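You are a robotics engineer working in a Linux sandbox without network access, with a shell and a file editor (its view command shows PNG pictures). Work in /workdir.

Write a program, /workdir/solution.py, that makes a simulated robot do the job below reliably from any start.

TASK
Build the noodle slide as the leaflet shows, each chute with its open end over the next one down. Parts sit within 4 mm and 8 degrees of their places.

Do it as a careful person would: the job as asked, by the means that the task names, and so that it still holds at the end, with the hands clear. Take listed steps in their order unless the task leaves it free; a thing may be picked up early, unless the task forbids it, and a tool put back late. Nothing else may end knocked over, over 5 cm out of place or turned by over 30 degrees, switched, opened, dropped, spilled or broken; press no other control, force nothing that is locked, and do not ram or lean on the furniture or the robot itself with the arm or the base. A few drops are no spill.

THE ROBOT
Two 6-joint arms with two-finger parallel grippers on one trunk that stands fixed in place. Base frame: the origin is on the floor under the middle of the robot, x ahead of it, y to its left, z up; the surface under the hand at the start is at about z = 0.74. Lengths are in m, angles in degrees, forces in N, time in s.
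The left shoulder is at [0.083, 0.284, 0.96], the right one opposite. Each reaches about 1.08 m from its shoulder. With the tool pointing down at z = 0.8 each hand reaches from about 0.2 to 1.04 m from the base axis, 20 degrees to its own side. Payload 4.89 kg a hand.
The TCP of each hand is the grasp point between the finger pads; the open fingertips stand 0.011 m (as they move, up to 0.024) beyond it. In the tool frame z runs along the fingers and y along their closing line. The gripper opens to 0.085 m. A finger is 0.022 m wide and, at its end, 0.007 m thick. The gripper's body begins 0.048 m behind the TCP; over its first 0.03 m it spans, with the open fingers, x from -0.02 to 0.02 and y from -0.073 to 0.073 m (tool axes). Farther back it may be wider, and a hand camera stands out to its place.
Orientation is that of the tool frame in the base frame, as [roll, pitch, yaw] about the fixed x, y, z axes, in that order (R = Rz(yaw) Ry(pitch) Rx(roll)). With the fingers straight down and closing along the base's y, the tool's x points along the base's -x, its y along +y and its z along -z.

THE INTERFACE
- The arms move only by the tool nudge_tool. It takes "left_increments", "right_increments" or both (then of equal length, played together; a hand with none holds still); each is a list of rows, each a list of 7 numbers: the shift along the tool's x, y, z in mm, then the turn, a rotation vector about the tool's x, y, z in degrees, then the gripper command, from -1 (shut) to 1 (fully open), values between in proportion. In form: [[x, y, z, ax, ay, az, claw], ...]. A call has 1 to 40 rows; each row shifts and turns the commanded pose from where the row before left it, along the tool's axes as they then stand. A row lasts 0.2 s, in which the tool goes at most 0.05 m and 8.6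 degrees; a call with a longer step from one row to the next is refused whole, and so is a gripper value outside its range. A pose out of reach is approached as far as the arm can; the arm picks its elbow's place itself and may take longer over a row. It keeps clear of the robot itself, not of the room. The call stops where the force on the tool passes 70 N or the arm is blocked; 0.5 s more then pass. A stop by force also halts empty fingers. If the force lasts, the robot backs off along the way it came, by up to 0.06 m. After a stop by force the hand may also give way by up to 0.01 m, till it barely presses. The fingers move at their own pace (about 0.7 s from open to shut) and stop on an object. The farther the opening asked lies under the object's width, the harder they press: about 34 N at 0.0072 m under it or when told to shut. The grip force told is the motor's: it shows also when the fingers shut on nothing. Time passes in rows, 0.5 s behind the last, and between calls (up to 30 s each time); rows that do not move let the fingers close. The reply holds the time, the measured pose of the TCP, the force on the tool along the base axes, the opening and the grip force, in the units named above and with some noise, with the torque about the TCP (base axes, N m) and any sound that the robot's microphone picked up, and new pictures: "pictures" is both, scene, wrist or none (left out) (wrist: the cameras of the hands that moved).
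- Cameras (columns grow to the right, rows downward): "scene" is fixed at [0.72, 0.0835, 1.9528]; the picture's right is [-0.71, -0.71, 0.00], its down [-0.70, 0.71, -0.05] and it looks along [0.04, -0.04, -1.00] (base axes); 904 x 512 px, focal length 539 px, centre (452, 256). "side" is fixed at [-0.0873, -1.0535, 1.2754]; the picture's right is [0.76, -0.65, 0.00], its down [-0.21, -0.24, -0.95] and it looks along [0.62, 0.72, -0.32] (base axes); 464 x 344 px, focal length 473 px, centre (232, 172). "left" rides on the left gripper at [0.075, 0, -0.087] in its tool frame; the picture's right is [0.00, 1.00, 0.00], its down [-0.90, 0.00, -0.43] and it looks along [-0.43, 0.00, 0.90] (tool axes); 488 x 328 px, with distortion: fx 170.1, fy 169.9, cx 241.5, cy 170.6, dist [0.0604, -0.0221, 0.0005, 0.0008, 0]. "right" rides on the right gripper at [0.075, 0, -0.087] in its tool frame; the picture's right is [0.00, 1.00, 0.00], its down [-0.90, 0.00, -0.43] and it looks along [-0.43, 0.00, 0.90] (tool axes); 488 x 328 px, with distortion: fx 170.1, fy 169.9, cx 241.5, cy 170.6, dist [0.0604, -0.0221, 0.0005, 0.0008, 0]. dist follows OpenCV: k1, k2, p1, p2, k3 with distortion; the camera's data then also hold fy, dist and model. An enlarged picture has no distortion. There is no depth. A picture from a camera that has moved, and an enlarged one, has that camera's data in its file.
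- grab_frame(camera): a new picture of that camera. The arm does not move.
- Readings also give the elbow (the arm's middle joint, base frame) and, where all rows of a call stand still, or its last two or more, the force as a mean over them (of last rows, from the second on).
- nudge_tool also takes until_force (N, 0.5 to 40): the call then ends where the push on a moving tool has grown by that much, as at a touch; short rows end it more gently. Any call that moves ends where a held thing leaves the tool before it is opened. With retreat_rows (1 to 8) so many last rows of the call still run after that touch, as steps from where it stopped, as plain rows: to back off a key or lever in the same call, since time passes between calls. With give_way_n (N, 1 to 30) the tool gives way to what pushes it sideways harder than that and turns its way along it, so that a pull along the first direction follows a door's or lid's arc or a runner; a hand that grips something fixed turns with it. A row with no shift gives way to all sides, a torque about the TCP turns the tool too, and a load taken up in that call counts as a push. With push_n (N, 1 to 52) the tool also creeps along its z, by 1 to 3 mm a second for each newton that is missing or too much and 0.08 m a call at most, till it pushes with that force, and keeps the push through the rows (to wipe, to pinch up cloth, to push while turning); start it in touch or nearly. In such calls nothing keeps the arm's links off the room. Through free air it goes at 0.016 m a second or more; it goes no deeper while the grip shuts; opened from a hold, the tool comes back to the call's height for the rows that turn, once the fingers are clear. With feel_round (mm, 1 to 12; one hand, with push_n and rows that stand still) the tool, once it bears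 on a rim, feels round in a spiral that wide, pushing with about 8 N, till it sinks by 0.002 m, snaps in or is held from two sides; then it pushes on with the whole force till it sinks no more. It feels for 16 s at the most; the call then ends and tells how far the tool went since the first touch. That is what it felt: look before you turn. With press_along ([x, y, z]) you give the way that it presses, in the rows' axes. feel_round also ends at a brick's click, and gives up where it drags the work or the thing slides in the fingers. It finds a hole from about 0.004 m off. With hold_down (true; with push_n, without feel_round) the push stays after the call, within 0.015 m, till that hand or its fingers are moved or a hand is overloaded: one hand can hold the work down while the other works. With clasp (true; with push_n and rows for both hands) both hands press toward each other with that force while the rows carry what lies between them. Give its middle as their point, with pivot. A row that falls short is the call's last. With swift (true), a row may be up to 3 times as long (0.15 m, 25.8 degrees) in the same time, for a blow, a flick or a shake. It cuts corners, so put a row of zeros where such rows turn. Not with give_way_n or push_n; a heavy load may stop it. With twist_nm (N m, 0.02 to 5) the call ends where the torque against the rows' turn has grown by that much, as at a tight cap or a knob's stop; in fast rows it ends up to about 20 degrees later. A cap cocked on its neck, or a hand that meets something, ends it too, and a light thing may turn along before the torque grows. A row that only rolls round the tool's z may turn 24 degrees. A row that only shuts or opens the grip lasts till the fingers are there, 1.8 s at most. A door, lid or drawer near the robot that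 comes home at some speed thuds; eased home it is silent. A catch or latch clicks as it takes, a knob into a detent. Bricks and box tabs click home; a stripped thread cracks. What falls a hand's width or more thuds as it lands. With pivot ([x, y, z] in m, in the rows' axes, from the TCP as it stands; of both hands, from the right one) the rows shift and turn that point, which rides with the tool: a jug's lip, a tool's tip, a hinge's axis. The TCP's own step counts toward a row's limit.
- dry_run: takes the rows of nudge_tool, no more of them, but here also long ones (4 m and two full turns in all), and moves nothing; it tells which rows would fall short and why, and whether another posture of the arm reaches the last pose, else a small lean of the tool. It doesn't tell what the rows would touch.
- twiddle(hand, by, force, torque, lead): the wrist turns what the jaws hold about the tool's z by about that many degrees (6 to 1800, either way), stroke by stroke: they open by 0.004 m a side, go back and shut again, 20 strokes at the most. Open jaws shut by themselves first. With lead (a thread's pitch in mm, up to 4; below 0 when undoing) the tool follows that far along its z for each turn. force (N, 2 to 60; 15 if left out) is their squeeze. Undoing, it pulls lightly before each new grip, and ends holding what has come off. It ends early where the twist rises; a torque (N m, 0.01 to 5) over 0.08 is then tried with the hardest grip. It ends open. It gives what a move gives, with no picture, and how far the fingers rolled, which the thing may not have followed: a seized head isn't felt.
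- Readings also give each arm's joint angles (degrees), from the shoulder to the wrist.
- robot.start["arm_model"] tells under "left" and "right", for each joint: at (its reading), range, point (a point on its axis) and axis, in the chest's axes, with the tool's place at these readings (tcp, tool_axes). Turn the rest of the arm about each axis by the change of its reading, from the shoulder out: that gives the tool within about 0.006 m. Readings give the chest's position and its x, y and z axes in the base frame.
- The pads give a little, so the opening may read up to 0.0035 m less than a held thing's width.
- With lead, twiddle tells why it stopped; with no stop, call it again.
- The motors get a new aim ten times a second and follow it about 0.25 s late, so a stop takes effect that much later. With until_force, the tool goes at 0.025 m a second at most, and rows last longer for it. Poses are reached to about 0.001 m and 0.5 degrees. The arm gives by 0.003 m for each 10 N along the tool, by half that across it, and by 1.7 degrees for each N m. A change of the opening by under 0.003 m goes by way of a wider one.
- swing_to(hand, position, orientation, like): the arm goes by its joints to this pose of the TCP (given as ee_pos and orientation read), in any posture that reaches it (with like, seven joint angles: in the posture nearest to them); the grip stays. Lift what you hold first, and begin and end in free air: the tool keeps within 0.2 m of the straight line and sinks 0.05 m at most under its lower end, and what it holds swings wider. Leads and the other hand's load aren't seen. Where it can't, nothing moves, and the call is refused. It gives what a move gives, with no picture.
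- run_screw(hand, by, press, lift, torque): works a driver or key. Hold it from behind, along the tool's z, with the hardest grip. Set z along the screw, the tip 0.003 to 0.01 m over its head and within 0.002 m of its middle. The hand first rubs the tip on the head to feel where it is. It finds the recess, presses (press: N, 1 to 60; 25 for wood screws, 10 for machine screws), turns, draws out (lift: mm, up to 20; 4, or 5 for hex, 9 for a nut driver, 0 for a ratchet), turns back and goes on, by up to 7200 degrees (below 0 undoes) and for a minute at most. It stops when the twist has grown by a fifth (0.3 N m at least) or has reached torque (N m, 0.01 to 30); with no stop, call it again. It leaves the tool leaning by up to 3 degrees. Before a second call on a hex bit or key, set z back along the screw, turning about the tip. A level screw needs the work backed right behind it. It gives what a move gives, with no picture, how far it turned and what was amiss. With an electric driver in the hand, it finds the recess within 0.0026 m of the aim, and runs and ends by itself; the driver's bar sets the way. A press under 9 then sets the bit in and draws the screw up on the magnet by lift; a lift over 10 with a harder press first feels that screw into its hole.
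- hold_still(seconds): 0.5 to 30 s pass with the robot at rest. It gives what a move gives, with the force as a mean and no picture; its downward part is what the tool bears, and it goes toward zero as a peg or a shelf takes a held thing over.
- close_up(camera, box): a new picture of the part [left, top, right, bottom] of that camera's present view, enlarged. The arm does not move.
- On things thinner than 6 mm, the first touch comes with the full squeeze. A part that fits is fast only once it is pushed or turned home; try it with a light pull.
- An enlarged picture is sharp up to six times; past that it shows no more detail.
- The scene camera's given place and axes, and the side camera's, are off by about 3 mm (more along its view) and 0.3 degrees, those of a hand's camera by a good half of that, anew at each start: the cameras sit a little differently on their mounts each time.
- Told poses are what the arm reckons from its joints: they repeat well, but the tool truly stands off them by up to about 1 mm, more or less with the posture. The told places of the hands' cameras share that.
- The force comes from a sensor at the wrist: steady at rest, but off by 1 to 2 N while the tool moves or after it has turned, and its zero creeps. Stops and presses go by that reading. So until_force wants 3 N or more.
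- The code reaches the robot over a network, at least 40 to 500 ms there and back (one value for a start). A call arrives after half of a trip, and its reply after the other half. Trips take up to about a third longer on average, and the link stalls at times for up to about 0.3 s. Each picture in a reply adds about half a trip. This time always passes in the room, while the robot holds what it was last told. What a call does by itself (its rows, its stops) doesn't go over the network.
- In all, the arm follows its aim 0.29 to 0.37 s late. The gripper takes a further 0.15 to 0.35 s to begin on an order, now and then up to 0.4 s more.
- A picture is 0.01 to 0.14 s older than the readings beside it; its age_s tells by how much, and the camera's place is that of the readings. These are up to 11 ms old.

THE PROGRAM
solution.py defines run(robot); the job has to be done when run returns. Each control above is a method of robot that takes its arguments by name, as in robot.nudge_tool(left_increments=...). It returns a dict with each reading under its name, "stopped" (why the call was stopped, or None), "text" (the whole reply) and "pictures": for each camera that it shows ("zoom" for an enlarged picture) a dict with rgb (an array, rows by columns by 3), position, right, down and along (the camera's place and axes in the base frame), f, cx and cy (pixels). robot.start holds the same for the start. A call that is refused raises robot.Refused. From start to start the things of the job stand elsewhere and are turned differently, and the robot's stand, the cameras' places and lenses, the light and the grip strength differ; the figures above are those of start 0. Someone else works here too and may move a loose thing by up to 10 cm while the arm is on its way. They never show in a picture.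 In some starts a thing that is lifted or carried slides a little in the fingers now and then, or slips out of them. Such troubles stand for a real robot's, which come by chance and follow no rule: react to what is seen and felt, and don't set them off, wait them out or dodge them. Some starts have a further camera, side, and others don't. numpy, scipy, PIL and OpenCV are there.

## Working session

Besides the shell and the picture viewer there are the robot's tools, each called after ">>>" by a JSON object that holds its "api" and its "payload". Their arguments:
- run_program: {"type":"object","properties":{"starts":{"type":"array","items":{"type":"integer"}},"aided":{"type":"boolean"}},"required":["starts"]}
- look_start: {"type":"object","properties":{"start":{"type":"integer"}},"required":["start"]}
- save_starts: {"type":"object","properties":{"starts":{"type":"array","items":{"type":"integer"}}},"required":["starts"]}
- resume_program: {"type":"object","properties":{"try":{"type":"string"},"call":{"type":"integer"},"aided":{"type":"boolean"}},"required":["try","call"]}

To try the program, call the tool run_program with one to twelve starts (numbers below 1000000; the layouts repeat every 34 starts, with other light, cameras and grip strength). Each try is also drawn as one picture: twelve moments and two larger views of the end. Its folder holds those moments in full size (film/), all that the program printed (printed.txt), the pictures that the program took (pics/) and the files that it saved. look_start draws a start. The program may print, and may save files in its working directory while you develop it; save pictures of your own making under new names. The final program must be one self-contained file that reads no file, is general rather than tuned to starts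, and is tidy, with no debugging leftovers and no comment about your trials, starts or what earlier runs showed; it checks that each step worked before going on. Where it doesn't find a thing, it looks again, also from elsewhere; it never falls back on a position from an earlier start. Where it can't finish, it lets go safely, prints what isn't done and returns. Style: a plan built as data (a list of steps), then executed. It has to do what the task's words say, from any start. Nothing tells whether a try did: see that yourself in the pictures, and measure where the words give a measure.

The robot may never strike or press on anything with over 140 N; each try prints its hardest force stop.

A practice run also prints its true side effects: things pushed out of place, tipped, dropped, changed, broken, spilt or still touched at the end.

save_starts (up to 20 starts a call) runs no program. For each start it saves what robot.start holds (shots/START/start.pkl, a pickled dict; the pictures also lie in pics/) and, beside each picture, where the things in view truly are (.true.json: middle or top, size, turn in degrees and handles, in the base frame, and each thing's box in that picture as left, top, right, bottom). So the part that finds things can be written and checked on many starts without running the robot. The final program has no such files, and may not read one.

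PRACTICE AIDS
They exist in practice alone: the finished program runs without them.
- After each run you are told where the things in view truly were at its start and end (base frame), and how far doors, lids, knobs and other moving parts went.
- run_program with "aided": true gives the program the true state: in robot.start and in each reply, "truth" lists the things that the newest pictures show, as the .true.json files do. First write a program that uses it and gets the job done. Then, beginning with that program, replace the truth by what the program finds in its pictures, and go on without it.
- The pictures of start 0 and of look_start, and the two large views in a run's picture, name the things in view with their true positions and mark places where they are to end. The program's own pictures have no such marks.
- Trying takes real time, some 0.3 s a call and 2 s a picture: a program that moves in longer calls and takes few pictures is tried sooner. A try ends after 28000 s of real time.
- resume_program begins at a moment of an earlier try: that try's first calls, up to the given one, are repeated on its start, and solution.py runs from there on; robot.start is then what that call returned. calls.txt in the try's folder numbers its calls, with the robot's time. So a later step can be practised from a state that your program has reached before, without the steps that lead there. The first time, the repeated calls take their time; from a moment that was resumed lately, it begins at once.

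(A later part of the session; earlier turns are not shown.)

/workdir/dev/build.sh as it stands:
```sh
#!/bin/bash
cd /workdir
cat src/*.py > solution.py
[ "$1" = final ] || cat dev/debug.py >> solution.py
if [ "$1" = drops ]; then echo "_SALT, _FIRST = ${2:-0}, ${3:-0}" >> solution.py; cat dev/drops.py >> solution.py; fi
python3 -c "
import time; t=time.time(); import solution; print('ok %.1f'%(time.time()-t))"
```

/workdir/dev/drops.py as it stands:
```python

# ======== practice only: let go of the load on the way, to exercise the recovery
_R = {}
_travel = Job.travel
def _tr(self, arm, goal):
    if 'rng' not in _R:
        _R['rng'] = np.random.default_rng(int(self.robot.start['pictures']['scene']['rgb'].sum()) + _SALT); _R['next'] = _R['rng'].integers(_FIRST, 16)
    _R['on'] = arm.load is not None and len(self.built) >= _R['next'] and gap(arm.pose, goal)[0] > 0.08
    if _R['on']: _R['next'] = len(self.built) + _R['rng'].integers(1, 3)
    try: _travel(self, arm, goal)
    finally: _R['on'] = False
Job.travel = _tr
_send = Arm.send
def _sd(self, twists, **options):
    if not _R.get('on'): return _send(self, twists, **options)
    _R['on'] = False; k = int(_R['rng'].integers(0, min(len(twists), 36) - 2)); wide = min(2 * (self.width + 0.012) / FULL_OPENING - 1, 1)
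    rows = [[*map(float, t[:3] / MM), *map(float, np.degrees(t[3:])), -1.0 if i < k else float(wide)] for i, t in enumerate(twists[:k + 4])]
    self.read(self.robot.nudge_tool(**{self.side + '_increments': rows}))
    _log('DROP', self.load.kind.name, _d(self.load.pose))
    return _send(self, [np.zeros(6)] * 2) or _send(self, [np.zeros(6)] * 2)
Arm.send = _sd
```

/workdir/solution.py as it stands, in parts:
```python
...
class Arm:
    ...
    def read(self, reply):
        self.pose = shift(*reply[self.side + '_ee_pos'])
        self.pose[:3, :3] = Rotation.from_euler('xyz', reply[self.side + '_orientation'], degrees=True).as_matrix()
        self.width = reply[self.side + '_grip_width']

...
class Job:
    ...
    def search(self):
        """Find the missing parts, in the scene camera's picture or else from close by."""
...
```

```bash
cd /workdir && cat src/30_fit.py src/32_fit.py src/34_search.py; head -8 src/40_arm.py
```

```text
# ---------------------------------------------------------------- pictures

NEAREST = 15 * MM

COLOUR_RANGES = [  # label, hue in degrees, saturation, value
    (WHITE, (0, 361), (0.0, 0.17), (0, 999)),
    (DARK, (0, 361), (0.0, 0.3), (0, 85)),
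    (WOOD, (24, 45), (0.2, 1.1), (40, 999)),
    (PALE, (45, 85), (0.13, 1.1), (40, 999)),
    (YELLOW, (37, 54), (0.45, 1.1), (40, 999)),
    (YELLOW, (35, 54), (0.5, 1.1), (40, 999)),
    (YELLOW, (33.5, 54), (0.57, 1.1), (40, 999)),
    (GREEN, (85, 160), (0.17, 1.1), (12, 999)),
    (BLUE, (170, 235), (0.17, 1.1), (50, 999)),
    (BROWN, (12, 26), (0.35, 1.1), (10, 150)),
    (BROWN, (11, 24), (0.19, 0.6), (80, 210)),
    (RED, (0, 12), (0.4, 1.1), (50, 999)),
    (RED, (345, 361), (0.4, 1.1), (50, 999))]

LIKENESS = np.eye(10)  # how well a label (column) bears out an expected colour (row)
for expected, seen, worth in ((GREEN, PALE, 0.5), (PALE, GREEN, 0.4), (PALE, WHITE, 0.3), (PALE, YELLOW, 0.5),
                              (YELLOW, PALE, 0.5), (YELLOW, WOOD, 0.3), (BROWN, DARK, 0.5), (BROWN, RED, 0.4),
                              (BROWN, OTHER, 0.5), (RED, BROWN, 0.5), (DARK, WHITE, 0.6), (WHITE, DARK, 0.6),
                              (BLUE, WHITE, 0.3), (BLUE, OTHER, 0.5)):
    LIKENESS[expected, seen] = worth


def label_colours(image):
    hsv = cv2.cvtColor(image, cv2.COLOR_RGB2HSV)
    labels = np.full(image.shape[:2], OTHER, np.uint8)
    for label, *ranges in COLOUR_RANGES:
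        labels[cv2.inRange(hsv, *zip(*[map(float, r) for r in ranges])) > 0] = label
    return labels


def stitch(whole, tiles, zoom):
    """One enlarged picture from a plain one and close-ups of it."""
    out = dict(whole, f=whole['f'] * zoom, cx=whole['cx'] * zoom, cy=whole['cy'] * zoom,
               rgb=cv2.resize(whole['rgb'], None, fx=zoom, fy=zoom, interpolation=cv2.INTER_CUBIC))
    size = out['rgb'].shape[1::-1]
    for tile in tiles:
        scale = out['f'] / tile['f']
        warp = np.array([[scale, 0, out['cx'] - 0.5 - scale * (tile['cx'] - 0.5)],
                         [0, scale, out['cy'] - 0.5 - scale * (tile['cy'] - 0.5)]])
        covered = cv2.warpAffine(np.full(tile['rgb'].shape[:2], 255, np.uint8), warp, size) == 255
        sharp = cv2.warpAffine(tile['rgb'], warp, size)[covered]
        out['rgb'][covered] = np.clip(sharp * np.float32(out['rgb'][covered].mean(0) / sharp.mean(0)), 0, 255)
    return out


class View:
    """A picture with its camera; mount corrects the told place of the camera, gains its colours."""

    def __init__(self, picture, mount=np.eye(4), gains=(1.0, 1.0, 1.0)):
        self.told = np.eye(4)
        self.told[:3] = np.array([picture[k] for k in ('right', 'down', 'along', 'position')]).T
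        self.told[:3, :3] = Rotation.from_matrix(self.told[:3, :3]).as_matrix()
        self.mount = mount
        self.f, self.centre = picture['f'], np.array([picture['cx'], picture['cy']]) - 0.5
        self.rgb = np.ascontiguousarray(picture['rgb'])
        self.size = np.array(self.rgb.shape[1::-1])
        self.blind = np.zeros(self.rgb.shape[:2], np.uint8)
        self.develop(gains)

    def develop(self, gains):
        smooth = cv2.GaussianBlur(self.rgb.astype(np.float32), (0, 0), 0.8) * np.float32(gains)
        self.image = smooth * np.float32(180 / np.percentile(smooth[::4, ::4].max(2), 85))
        self.labels = label_colours(cv2.GaussianBlur(self.image, (0, 0), 1.0))

    def balance(self, region):
        """Take the palest things within a convex region for white; returns the gains."""
        inside = self.paint(np.zeros_like(self.blind), [region]) > self.blind
        colours = cv2.GaussianBlur(self.rgb, (0, 0), 1.5)[inside].astype(float)
        white = np.median(colours[colours.min(1) >= np.percentile(colours.min(1), 80)], axis=0)
        self.develop(white.mean() / white)
        return white.mean() / white

    @property
    def camera(self):
        return self.told @ self.mount

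    def project(self, points):
        """Pixels of points given in the camera's frame."""
        return self.f * points[..., :2] / np.maximum(points[..., 2:], 1e-4) + self.centre

    def pixels(self, points):
        return self.project(carry(inverse(self.camera), points))

    def point(self, pixel, height):
        """Where the ray through a pixel passes that height."""
        ray = self.camera[:3, :3] @ np.r_[(np.asarray(pixel) - self.centre) / self.f, 1]
        return self.camera[:3, 3] + ray * (height - self.camera[2, 3]) / min(ray[2], -0.05)

    def density(self, point):
        """Pixels per millimetre at a point."""
        return self.f * MM / max(carry(inverse(self.camera), point)[2], 0.03)

    def lookup(self, image, pixels, outside):
        index = np.rint(np.clip(pixels, -1, self.size)).astype(int)
        inside = ((index >= 0) & (index < self.size)).all(-1)
        index = index * inside[..., None]
        return np.where(inside, image[index[..., 1], index[..., 0]], outside)

    def paint(self, mask, hulls, pose=np.eye(4), value=1, corner=(0, 0), scale=1.0):
        """Fill the outlines of convex bodies into a mask, which may be a scaled part of the picture."""
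        placing = inverse(self.camera) @ pose
        for hull in hulls:
            local = carry(placing, hull)
            ahead = local[:, 2] > NEAREST
            if ahead.any() and not ahead.all():
                a, b = local[ahead, None], local[~ahead]
                cuts = a + (b - a) * (a[..., 2:] - NEAREST) / (a[..., 2:] - b[..., 2:])
                local = np.r_[local[ahead], cuts.reshape(-1, 3)]
            if ahead.any():
                outline = cv2.convexHull(np.float32((self.project(local) - corner) * scale))
                cv2.fillConvexPoly(mask, np.rint(outline * 4).astype(np.int32), int(value), shift=2)
        return mask


# ---------------------------------------------------------------- fitting a shape to a picture's edges

def hidden(points, faces):
    """Which points lie behind any of the triangles, all given in the camera's frame."""
    if not len(faces) or not len(points):
        return np.zeros(len(points), bool)
    flat, corners = points[:, :2] / points[:, 2:], faces[..., :2] / np.maximum(faces[..., 2:], 1e-4)
    faces = faces[(corners.max(1) >= flat.min(0)).all(1) & (corners.min(1) <= flat.max(0)).all(1)]
    faces = faces[np.linalg.det(faces) < -1e-12]
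    nearer = points * (1 - 0.5 * MM / np.linalg.norm(points, axis=1, keepdims=True))
    weights = (nearer @ np.linalg.inv(faces).transpose(1, 2, 0).reshape(3, -1)).reshape(len(points), 3, -1)
    return ((weights.min(1) > 0) & (weights.sum(1) > 1)).any(1)


class Outline:
    """Points along the edges of a shape that a view shows, in the shape's frame.

    screens are the triangles of other things that may stand before it."""

    def __init__(self, shape, pose, view, screens=(), most=450):
        local = inverse(view.camera) @ pose
        eye = inverse(local)[:3, 3]
        facing = np.einsum('nkj,nj->nk', shape.normals[shape.sides], eye - shape.edges[:, 0]) > 0
        ends = carry(local, shape.edges)
        pixels = view.project(ends)
        shown = (facing[:, 0] != facing[:, 1]) | (shape.creased & facing[:, 0])
        shown &= (ends[..., 2] > 0.02).all(1) & ((pixels > -20) & (pixels < view.size + 20)).all(2).any(1)
        lengths = np.linalg.norm(pixels[:, 1] - pixels[:, 0], axis=1) * shown
        total = np.cumsum(lengths)
        self.spacing = max(3.0, total[-1] / most)
        marks = np.arange(self.spacing / 2, total[-1], self.spacing)
        edge = np.searchsorted(total, marks)
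        share = 1 - (total[edge] - marks) / lengths[edge]
        points = shape.edges[edge, 0] + share[:, None] * (shape.edges[edge, 1] - shape.edges[edge, 0])
        seen = carry(local, points)
        faces = [carry(local, shape.faces)] + [carry(inverse(view.camera), f) for f in screens]
        keep = (view.lookup(view.blind, view.project(seen), 1) == 0) & ~hidden(seen, np.concatenate(faces))
        edge, self.points = edge[keep], points[keep]
        self.pixels, self.density = view.project(seen[keep]), view.f * MM / seen[keep, 2]
        along = unit(pixels[edge, 1] - pixels[edge, 0])
        first = facing[edge, 0]
        self.normals = np.c_[-along[:, 1], along[:, 0]] * np.where(first, 1, -1)[:, None]
        self.colours = shape.colours[shape.sides[edge, np.where(first, 0, 1)]]
        self.border = facing[edge, 0] != facing[edge, 1]


def find_edges(view, outline, reach):
    """Offset along each outward normal to the likeliest edge, its strength, and how its colour agrees."""
    reach = np.reshape(reach, (-1, 1))
    steps = np.arange(-reach.max() - 3, reach.max() + 4, dtype=float)
    normals = outline.normals[:, None]
    line = outline.pixels[:, None] + steps[:, None] * normals
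    sideways = normals[..., ::-1] * (1, -1)
    profile = sum(cv2.remap(view.image, (line + s * sideways).astype(np.float32), None, cv2.INTER_LINEAR,
                            borderMode=cv2.BORDER_REPLICATE) for s in (-2, 0, 2)) / 3
    change = profile[:, 2:] - profile[:, :-2]
    grey = change.mean(2)
    strength = np.sqrt(grey ** 2 + 2 * ((change - grey[..., None]) ** 2).sum(2))
    strength *= 100 / (40 + profile[:, 1:-1].max(2))
    left, middle, right = strength[:, 1:-3], strength[:, 2:-2], strength[:, 3:-1]
    own = LIKENESS[outline.colours[:, None], view.lookup(view.labels, line, OTHER)]
    inside, beyond = np.maximum(own[:, :-6], own[:, 1:-5]), own[:, 6:]
    free = view.lookup(view.blind, line, 1) == 0
    worth = np.sqrt(middle) * (0.25 + inside) * (1 + outline.border[:, None] * np.maximum(inside - beyond, 0))
    worth *= (middle >= left) & (middle > right) & free[:, 1:-5] & free[:, 5:-1]
    worth *= np.exp(-0.7 * (steps[3:-3] / reach) ** 2) * (np.abs(steps[3:-3]) <= reach)
    rows, best = np.arange(len(line)), worth.argmax(1)
    a, b, c = left[rows, best], middle[rows, best], right[rows, best]
    offsets = steps[3:-3][best] + np.clip(0.5 * (a - c) / np.minimum(a - 2 * b + c, -1e-6), -0.5, 0.5)
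    return offsets, np.clip((b - 2) / 6, 0, 1) * (worth[rows, best] > 0), inside[rows, best]


def agreement(shape, pose, views, screens=()):
    """The share of a shape's edges that the views bear out, in place and in colour."""
    marks = []
    for view in views:
        outline = Outline(shape, pose, view, screens)
        if len(outline.points):
            slack = np.maximum(1.2, 0.5 * outline.density)
            offsets, strength, colour = find_edges(view, outline, np.ceil(slack) + 1)
            marks.append(strength * np.exp(-0.5 * (offsets / slack) ** 2) * np.minimum(0.2 + colour, 1))
    return np.concatenate(marks).sum() / (10 + sum(map(len, marks))) if marks else 0.0


def exposure(shape, pose, views, screens):
    """A weight for the agreement of a guess: low if other things mostly hide it in all views."""
    faces = np.concatenate([np.empty((0, 3, 3)), *screens])
    covered = min(hidden(carry(seen @ pose, shape.cloud[::7]), carry(seen, faces)).mean()
                  for seen in (inverse(view.camera) for view in views))
    return min((1 - covered) / 0.7, 1)


def fit(shape, pose, views, loose, frame=None, screens=(), reach=5.0, prior=None, mount_loose=None):
    """Move a shape until its edges lie on those in the views, looking reach millimetres far.

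    loose says how far it may stray from prior, along the axes of frame. With mount_loose
    the mount of the views' camera is fitted too."""
    prior = pose if prior is None else prior
    frame = shift(*carry(prior, shape.middle)) if frame is None else frame
    twist = np.r_[to_twist(inverse(frame) @ pose @ inverse(prior) @ frame), to_twist(views[0].mount)]
    count = 6 if mount_loose is None else 12
    stiffness = np.diag(np.r_[loose, loose if mount_loose is None else mount_loose][:count] ** -2.0)
    for share in (1, 0.6, 0.35, 0.2, 0.1, 0):
        found = []
        for view in views:
            outline = Outline(shape, pose, view, screens)
            if len(outline.points):
                density = outline.density
                span = np.maximum(2, np.rint(max(share * reach, 0.6) * density))
                offsets, strength, _ = find_edges(view, outline, span)
                trust = strength * np.minimum(1, outline.spacing / density / 8) / (0.25 + (0.15 * density) ** 2)
                found.append((view, outline, outline.pixels + offsets[:, None] * outline.normals, trust, span))
        for narrowing in (1, 2, 3, 3):
            normal, right = stiffness.copy(), -stiffness @ twist[:count]
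            for view, outline, targets, trust, span in found:
                points = carry(pose, outline.points)
                seen = carry(inverse(view.camera), points)
                errors = ((targets - view.project(seen)) * outline.normals).sum(1)
                slope = np.c_[outline.normals, -(outline.normals * seen[:, :2]).sum(1) / seen[:, 2]]
                slope *= view.f / seen[:, 2:]
                pull = slope @ view.camera[:3, :3].T @ frame[:3, :3]
                lever = carry(inverse(frame), points) - twist[:3]
                rows = np.c_[pull, np.cross(lever, pull), -slope, -np.cross(seen, slope)][:, :count]
                weights = trust / (1 + (errors / np.maximum(span / narrowing, 1.0)) ** 2) ** 2
                normal += rows.T @ (rows * weights[:, None])
                right += rows.T @ (errors * weights)
            twist[:count] += np.linalg.solve(normal, right)
            pose = frame @ from_twist(twist[:6]) @ inverse(frame) @ prior
            if mount_loose is not None:
                for view in views:
                    view.mount = from_twist(twist[6:])
    return pose


# ---------------------------------------------------------------- finding things in a picture

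TABLE = 0.74
FOREGROUND = oblong(620, 1000, -550, 550, 750) * MM


def is_round(kind, rest):
    """Whether turning a resting thing about the vertical hardly changes its look."""
    return kind in (LONG_POST, SHORT_POST, CUP) and abs(rest[2, 2]) > 0.99


class Window:
    """A coarse cut-out round a pixel that tells for each colour how well the picture bears it out."""

    def __init__(self, view, pixel, radius, grain, colours, claimed, unknown):
        density = view.density(view.point(pixel, TABLE + 0.02))
        self.view, self.grain, self.scale = view, grain, 1 / (grain * density)
        self.corner = np.asarray(pixel) - radius * density
        size = round(2 * radius / grain)
        warp = np.c_[np.eye(2), 0.25 / self.scale - self.corner] * 2 * self.scale

        def cut(image, outside):
            return cv2.warpAffine(image, warp, (2 * size, 2 * size), flags=cv2.INTER_NEAREST, borderValue=outside)

        labels, known = cut(view.labels, OTHER), cut(unknown, 1) == 0
        worth = (2 * LIKENESS[:, labels] * (cut(claimed, 0) > 0) - 1) * known
        worth[OTHER] = -0.7 * np.isin(labels, colours) * (cut(claimed, 0) > 0) * known
        self.evidence = worth.reshape(-1, size, 2, size, 2).mean((2, 4)).astype(np.float32)

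    def slide(self, shape, pose):
        """Shift a shape level to where it covers the most of its colours and has the least of them
        round it; that area, and the pose."""
        view = self.view
        pixels = view.pixels(carry(pose, shape.corners))
        corner = pixels.min(0) - 3 / self.scale
        size = np.ceil(np.ptp(pixels, axis=0) * self.scale).astype(int) + 7
        if size.max() >= self.evidence.shape[1]:
            return -1, pose
        stamp = np.zeros(size[::-1], np.uint8)
        for colour, corners in shape.patches(carry(inverse(pose), view.camera[:3, 3])):
            view.paint(stamp, [corners], pose, colour, corner, self.scale)
        near = cv2.dilate(stamp, np.ones((5, 5))) > 0
        scores = sum(cv2.matchTemplate(self.evidence[colour], np.float32(near & (stamp == colour)), cv2.TM_CCORR)
                     for colour in np.unique(stamp))
        _, score, _, at = cv2.minMaxLoc(scores)
        middle = carry(pose, shape.middle)
        moved = view.point(view.pixels(middle) + self.corner + np.divide(at, self.scale) - corner, middle[2])
        return score * self.grain ** 2, shift(*(moved - middle)) @ pose


def rough_poses(window, kind, rest, pixel, level):
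    """The few turns and places of a resting thing that best cover a window's colours, with their scores."""
    yaws = [0] if is_round(kind, rest) else range(-40, 41, 5) if kind is LEAFLET else range(0, 360, 10)
    scored = []
    for yaw in yaws:
        pose = shift(0, 0, level) @ turn(Z_AXIS, yaw) @ rest
        middle = carry(pose, kind.shape.middle)
        scored.append(window.slide(kind.shape, shift(*(window.view.point(pixel, middle[2]) - middle)) @ pose))
    peaks = [window.slide(kind.shape, pose) for k, (score, pose) in enumerate(scored)
             if score >= max(scored[k - 1][0], scored[(k + 1) % len(scored)][0], 1)]
    return sorted(peaks, key=lambda peak: -peak[0])[:4]


def explain(view, kinds, pixel, claimed, unknown, level, screens=()):
    """The kind and pose that best explain the colours round a pixel, with the edges' agreement."""
    radius = max(kind.shape.radius for kind in kinds) / MM
    window = Window(view, pixel, 2.3 * radius, max(1.2, radius / 35), kinds[0].colours, claimed, unknown)
    guesses = []
    for kind in kinds:
        for rest in kind.rests:
            odds, tilt = (1, 0.2) if rest is kind.rests[0] else (0.88 if tilt_of(rest) < 30 else 0.8, 5)
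            guesses += [(score * odds, kind, pose, tilt)
                        for score, pose in rough_poses(window, kind, rest, pixel, level)]
    best = (0, 0, None, None)
    for score, kind, pose, tilt in sorted(guesses, key=lambda guess: -guess[0])[:14]:
        if score > best[0]:
            pose = fit(kind.shape, pose, [view], spread((15, 15, 1), (tilt, tilt, 15)), screens=screens,
                       reach=3 + kind.shape.radius / MM / 15)
            quality = agreement(kind.shape, pose, [view], screens) * exposure(kind.shape, pose, [view], screens)
            best = max(best, (score * quality, quality, kind, pose), key=lambda entry: entry[0])
    return best[1:]


def poses_anyhow(shape, point, views, unknowns, count=400):
    """The poses near a point, however turned, in which a shape best covers its colours in several views."""
    random = np.random.default_rng(0)
    spots, faces = shape.scatter(200)

    def cover(axes, places):
        points = (spots - shape.middle) @ axes + places[:, None]
        normals = shape.normals[faces] @ axes
        total = -np.maximum(TABLE - points[..., 2].min(1), 0) / MM
        for view, unknown in zip(views, unknowns):
            rays, pixels = view.camera[:3, 3] - points, view.pixels(points)
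            sizes = np.maximum((rays * normals).sum(-1), 0) / np.linalg.norm(rays, axis=-1) ** 3
            worth = 2 * LIKENESS[shape.colours[faces], view.lookup(view.labels, pixels, OTHER)] - 1
            worth *= view.lookup(unknown, pixels, 1) == 0
            total += (sizes * worth).sum(1) * math.dist(view.camera[:3, 3], point) ** 2
        return total

    axes = Rotation.from_quat(random.normal(size=(count, 4))).as_matrix()
    places = point + random.normal((0, 0, 10), (15, 15, 20), (count, 3)) * MM
    scores = cover(axes, places)
    for size in np.geomspace(1, 0.08, 70):
        new_axes = axes @ Rotation.from_rotvec(random.normal(0, 0.35 * size, (count, 3))).as_matrix()
        new_places = places + random.normal(0, 10 * MM * size, (count, 3))
        marks = cover(new_axes, new_places)
        better = marks > scores
        axes[better], places[better], scores[better] = new_axes[better], new_places[better], marks[better]
    return [from_twist([*places[k], *Rotation.from_matrix(axes[k].T).as_rotvec()]) @ shift(*-shape.middle)
            for k in np.argsort(-scores)[:12]]


def find_table(view):
    """The near right and the far left corner of the table's top, from the spread of its colour."""
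    hsv = cv2.cvtColor(cv2.blur(view.image, (5, 5)), cv2.COLOR_RGB2HSV)
    sample = (view.paint(np.zeros_like(view.blind), [FOREGROUND]) > 0) & (view.labels == WOOD)
    hue, saturation, value = np.median(hsv[sample], axis=0).tolist()
    alike = cv2.inRange(hsv, (hue - 8, saturation * 0.65, value * 0.6), (hue + 8, saturation * 1.5, value * 1.6))
    grid = np.stack(np.broadcast_arrays(*np.ogrid[0.45:1.5:0.005, -1:1:0.005], TABLE), -1)
    top = np.uint8(view.lookup(alike, view.pixels(grid), 0))
    top = cv2.morphologyEx(cv2.morphologyEx(top, cv2.MORPH_CLOSE, np.ones((3, 3))), cv2.MORPH_OPEN, np.ones((13, 13)))
    if not top.any():
        raise Setback('the table is not to be seen')
    return np.array([grid[top > 0].min(0), grid[top > 0].max(0)])[:, :2]


def outside(view, bounds, height):
    """A mask of what lies beyond the room over a part of the table."""
    room = np.array(list(itertools.product(*bounds.T, (TABLE, TABLE + height))))
    return view.paint(np.ones_like(view.blind), [room], value=0) | view.blind


def blobs(view, colours, least, known):
    """Masks of the connected areas of some colours outside the known mask, the largest first."""
    mask = np.uint8(np.isin(view.labels, colours) & (known == 0))
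    mask = cv2.morphologyEx(cv2.morphologyEx(mask, cv2.MORPH_OPEN, np.ones((3, 3))), cv2.MORPH_CLOSE, np.ones((5, 5)))
    _, numbers, stats, centres = cv2.connectedComponentsWithStats(mask)
    for k in np.argsort(-stats[1:, cv2.CC_STAT_AREA])[:60] + 1:
        if stats[k, cv2.CC_STAT_AREA] > least * view.density(view.point(centres[k], TABLE + 0.02)) ** 2:
            yield np.uint8(numbers == k)


def thickest(mask):
    """The pixel deepest inside a mask, and its depth."""
    x, y, width, height = cv2.boundingRect(mask)
    depths = cv2.distanceTransform(np.pad(mask[y:y + height, x:x + width], 1), cv2.DIST_L2, 3)
    _, depth, _, at = cv2.minMaxLoc(depths)
    return np.add(at, (x - 1, y - 1)), depth


def find_large(view, kind, bounds):
    """The pose of the base or the leaflet on a part of the table, or None."""
    found, unknown = [], outside(view, bounds, 0.02)
    for blob in itertools.islice(blobs(view, kind.colours[:1], 3000 if kind is BASE else 15000, unknown), 4):
        rows, columns = np.nonzero(blob[::4, ::4])
        claimed = np.ones_like(blob) if kind is BASE else blob
        found.append(explain(view, [kind], (4 * columns.mean(), 4 * rows.mean()), claimed, unknown, TABLE))
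    quality, _, pose = max(found, key=lambda entry: entry[0], default=(0, None, None))
    return pose if quality > 0.25 else None


def find_parts(view, kinds, bounds, known, level_at, screens=()):
    """Quality, kind and pose of whatever may be a part in a view, outside the known mask."""
    found, known = [], known | outside(view, bounds + [[-0.04], [0.04]], 0.09)
    for colours in dict.fromkeys(kind.colours for kind in kinds):
        family = [kind for kind in kinds if kind.colours == colours]
        for blob in blobs(view, colours, 120, known):
            claimed = cv2.dilate(blob, np.ones((7, 7)))
            for _ in range(10):
                pixel, depth = thickest(blob) if blob.any() else ((0, 0), 0)
                point = view.point(pixel, TABLE + 0.02)
                density = view.density(point)
                if depth < 4 * density or density < 0.45:
                    break
                quality, kind, pose = explain(view, family, pixel, claimed, known, level_at(point), screens)
                if kind and (np.diff([bounds[0] - 0.01, pose[:2, 3], bounds[1] + 0.01], axis=0) > 0).all():
                    found.append((quality, kind, pose))
                if quality > 0.27:
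                    covered = view.paint(np.zeros_like(blob), kind.shape.hulls, pose)
                    known |= covered
                    blob[cv2.dilate(covered, np.ones((round(4 * density) | 1,) * 2)) > 0] = 0
                else:
                    cv2.circle(blob, pixel.tolist(), round(depth + 20 * density), 0, -1)
    return found


# ---------------------------------------------------------------- moving and looking with an arm

FULL_OPENING = 0.085


class Thing:
```

```bash
cd /workdir && python3 - <<'E'
import glob
for k,f in enumerate(sorted(glob.glob('src/*.py'))):
    s=open(f).read().strip('\n')+'\n'
    open(f,'w').write(('\n\n' if k else '')+s)
E
dev/build.sh final && python3 - <<'E'
import re,ast
s=open('/workdir/solution.py').read()
print(len(s.splitlines()),'lines; longest',max(map(len,s.splitlines())),'; triple blanks',len(re.findall(r'\n\n\n\n',s)))
L=s.splitlines()
for i,l in enumerate(L):
    if (l.startswith(('def ','class ','# ---'))) and not (L[i-1]=='' and (L[i-2]=='' or L[i-2].startswith('# ---'))): print('spacing',i+1,l[:60])
t=ast.parse(s)
names=[n.id for n in ast.walk(t) if isinstance(n,ast.Name) and isinstance(n.ctx,ast.Load)]+[n.attr for n in ast.walk(t) if isinstance(n,ast.Attribute)]
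print('unused',[n.name for n in ast.walk(t) if isinstance(n,(ast.FunctionDef,ast.ClassDef)) and n.name not in names and not n.name.startswith('__')])
print([l for l in L if re.search(r'\bopen\(|pickle|truth|print\(',l)])
E
grep -n "#" solution.py | grep -v -- "-----" | cut -c1-150; cp solution.py /tmp/final_v1.py
```

```text
ok 0.9
2073 lines; longest 120 ; triple blanks 0
unused ['run']
["            print('Setback:', setback)", "        print(f'{type(trouble).__name__}: {trouble}')", "        print('Not done:', ', '.join(f'{step.kind.name} on the {step.site}' for step in job.to_do()))"]
390:        inner = 17 * math.cos(half)  # the inner pad spans a chord from the rim to its tip
507:COLOUR_RANGES = [  # label, hue in degrees, saturation, value
522:LIKENESS = np.eye(10)  # how well a label (column) bears out an expected colour (row)
988:        self.wall = math.inf  # the y of the wall along the table's left edge, once that is seen
1050:LOW = TABLE + 17 * MM  # above the rims and pegs of the trays
1052:HOVER = 9 * MM  # how far above the table a spout is let go when the fingers reach under its foot
1055:Carry = collections.namedtuple('Carry', 'arm part grip stage')  # stage is a pose on the table, None for the goal
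1122:    detours = ((0, 0), (0.06, 0), (0, 10), (0.15, 0), (0.15, 10))  # drawn in (m), swung toward the middle (degrees)
1297:        hopes += 0.7 * hopes.reshape(len(spots), -1).argsort().argsort().ravel()  # try many spots, not many spins
1320:PLAN = [  # the leaflet's steps; facing is the turn of a chute's open end or the nozzle on the base
1340:PATIENCE = 6  # attempts in a row that may end without the slide growing
```

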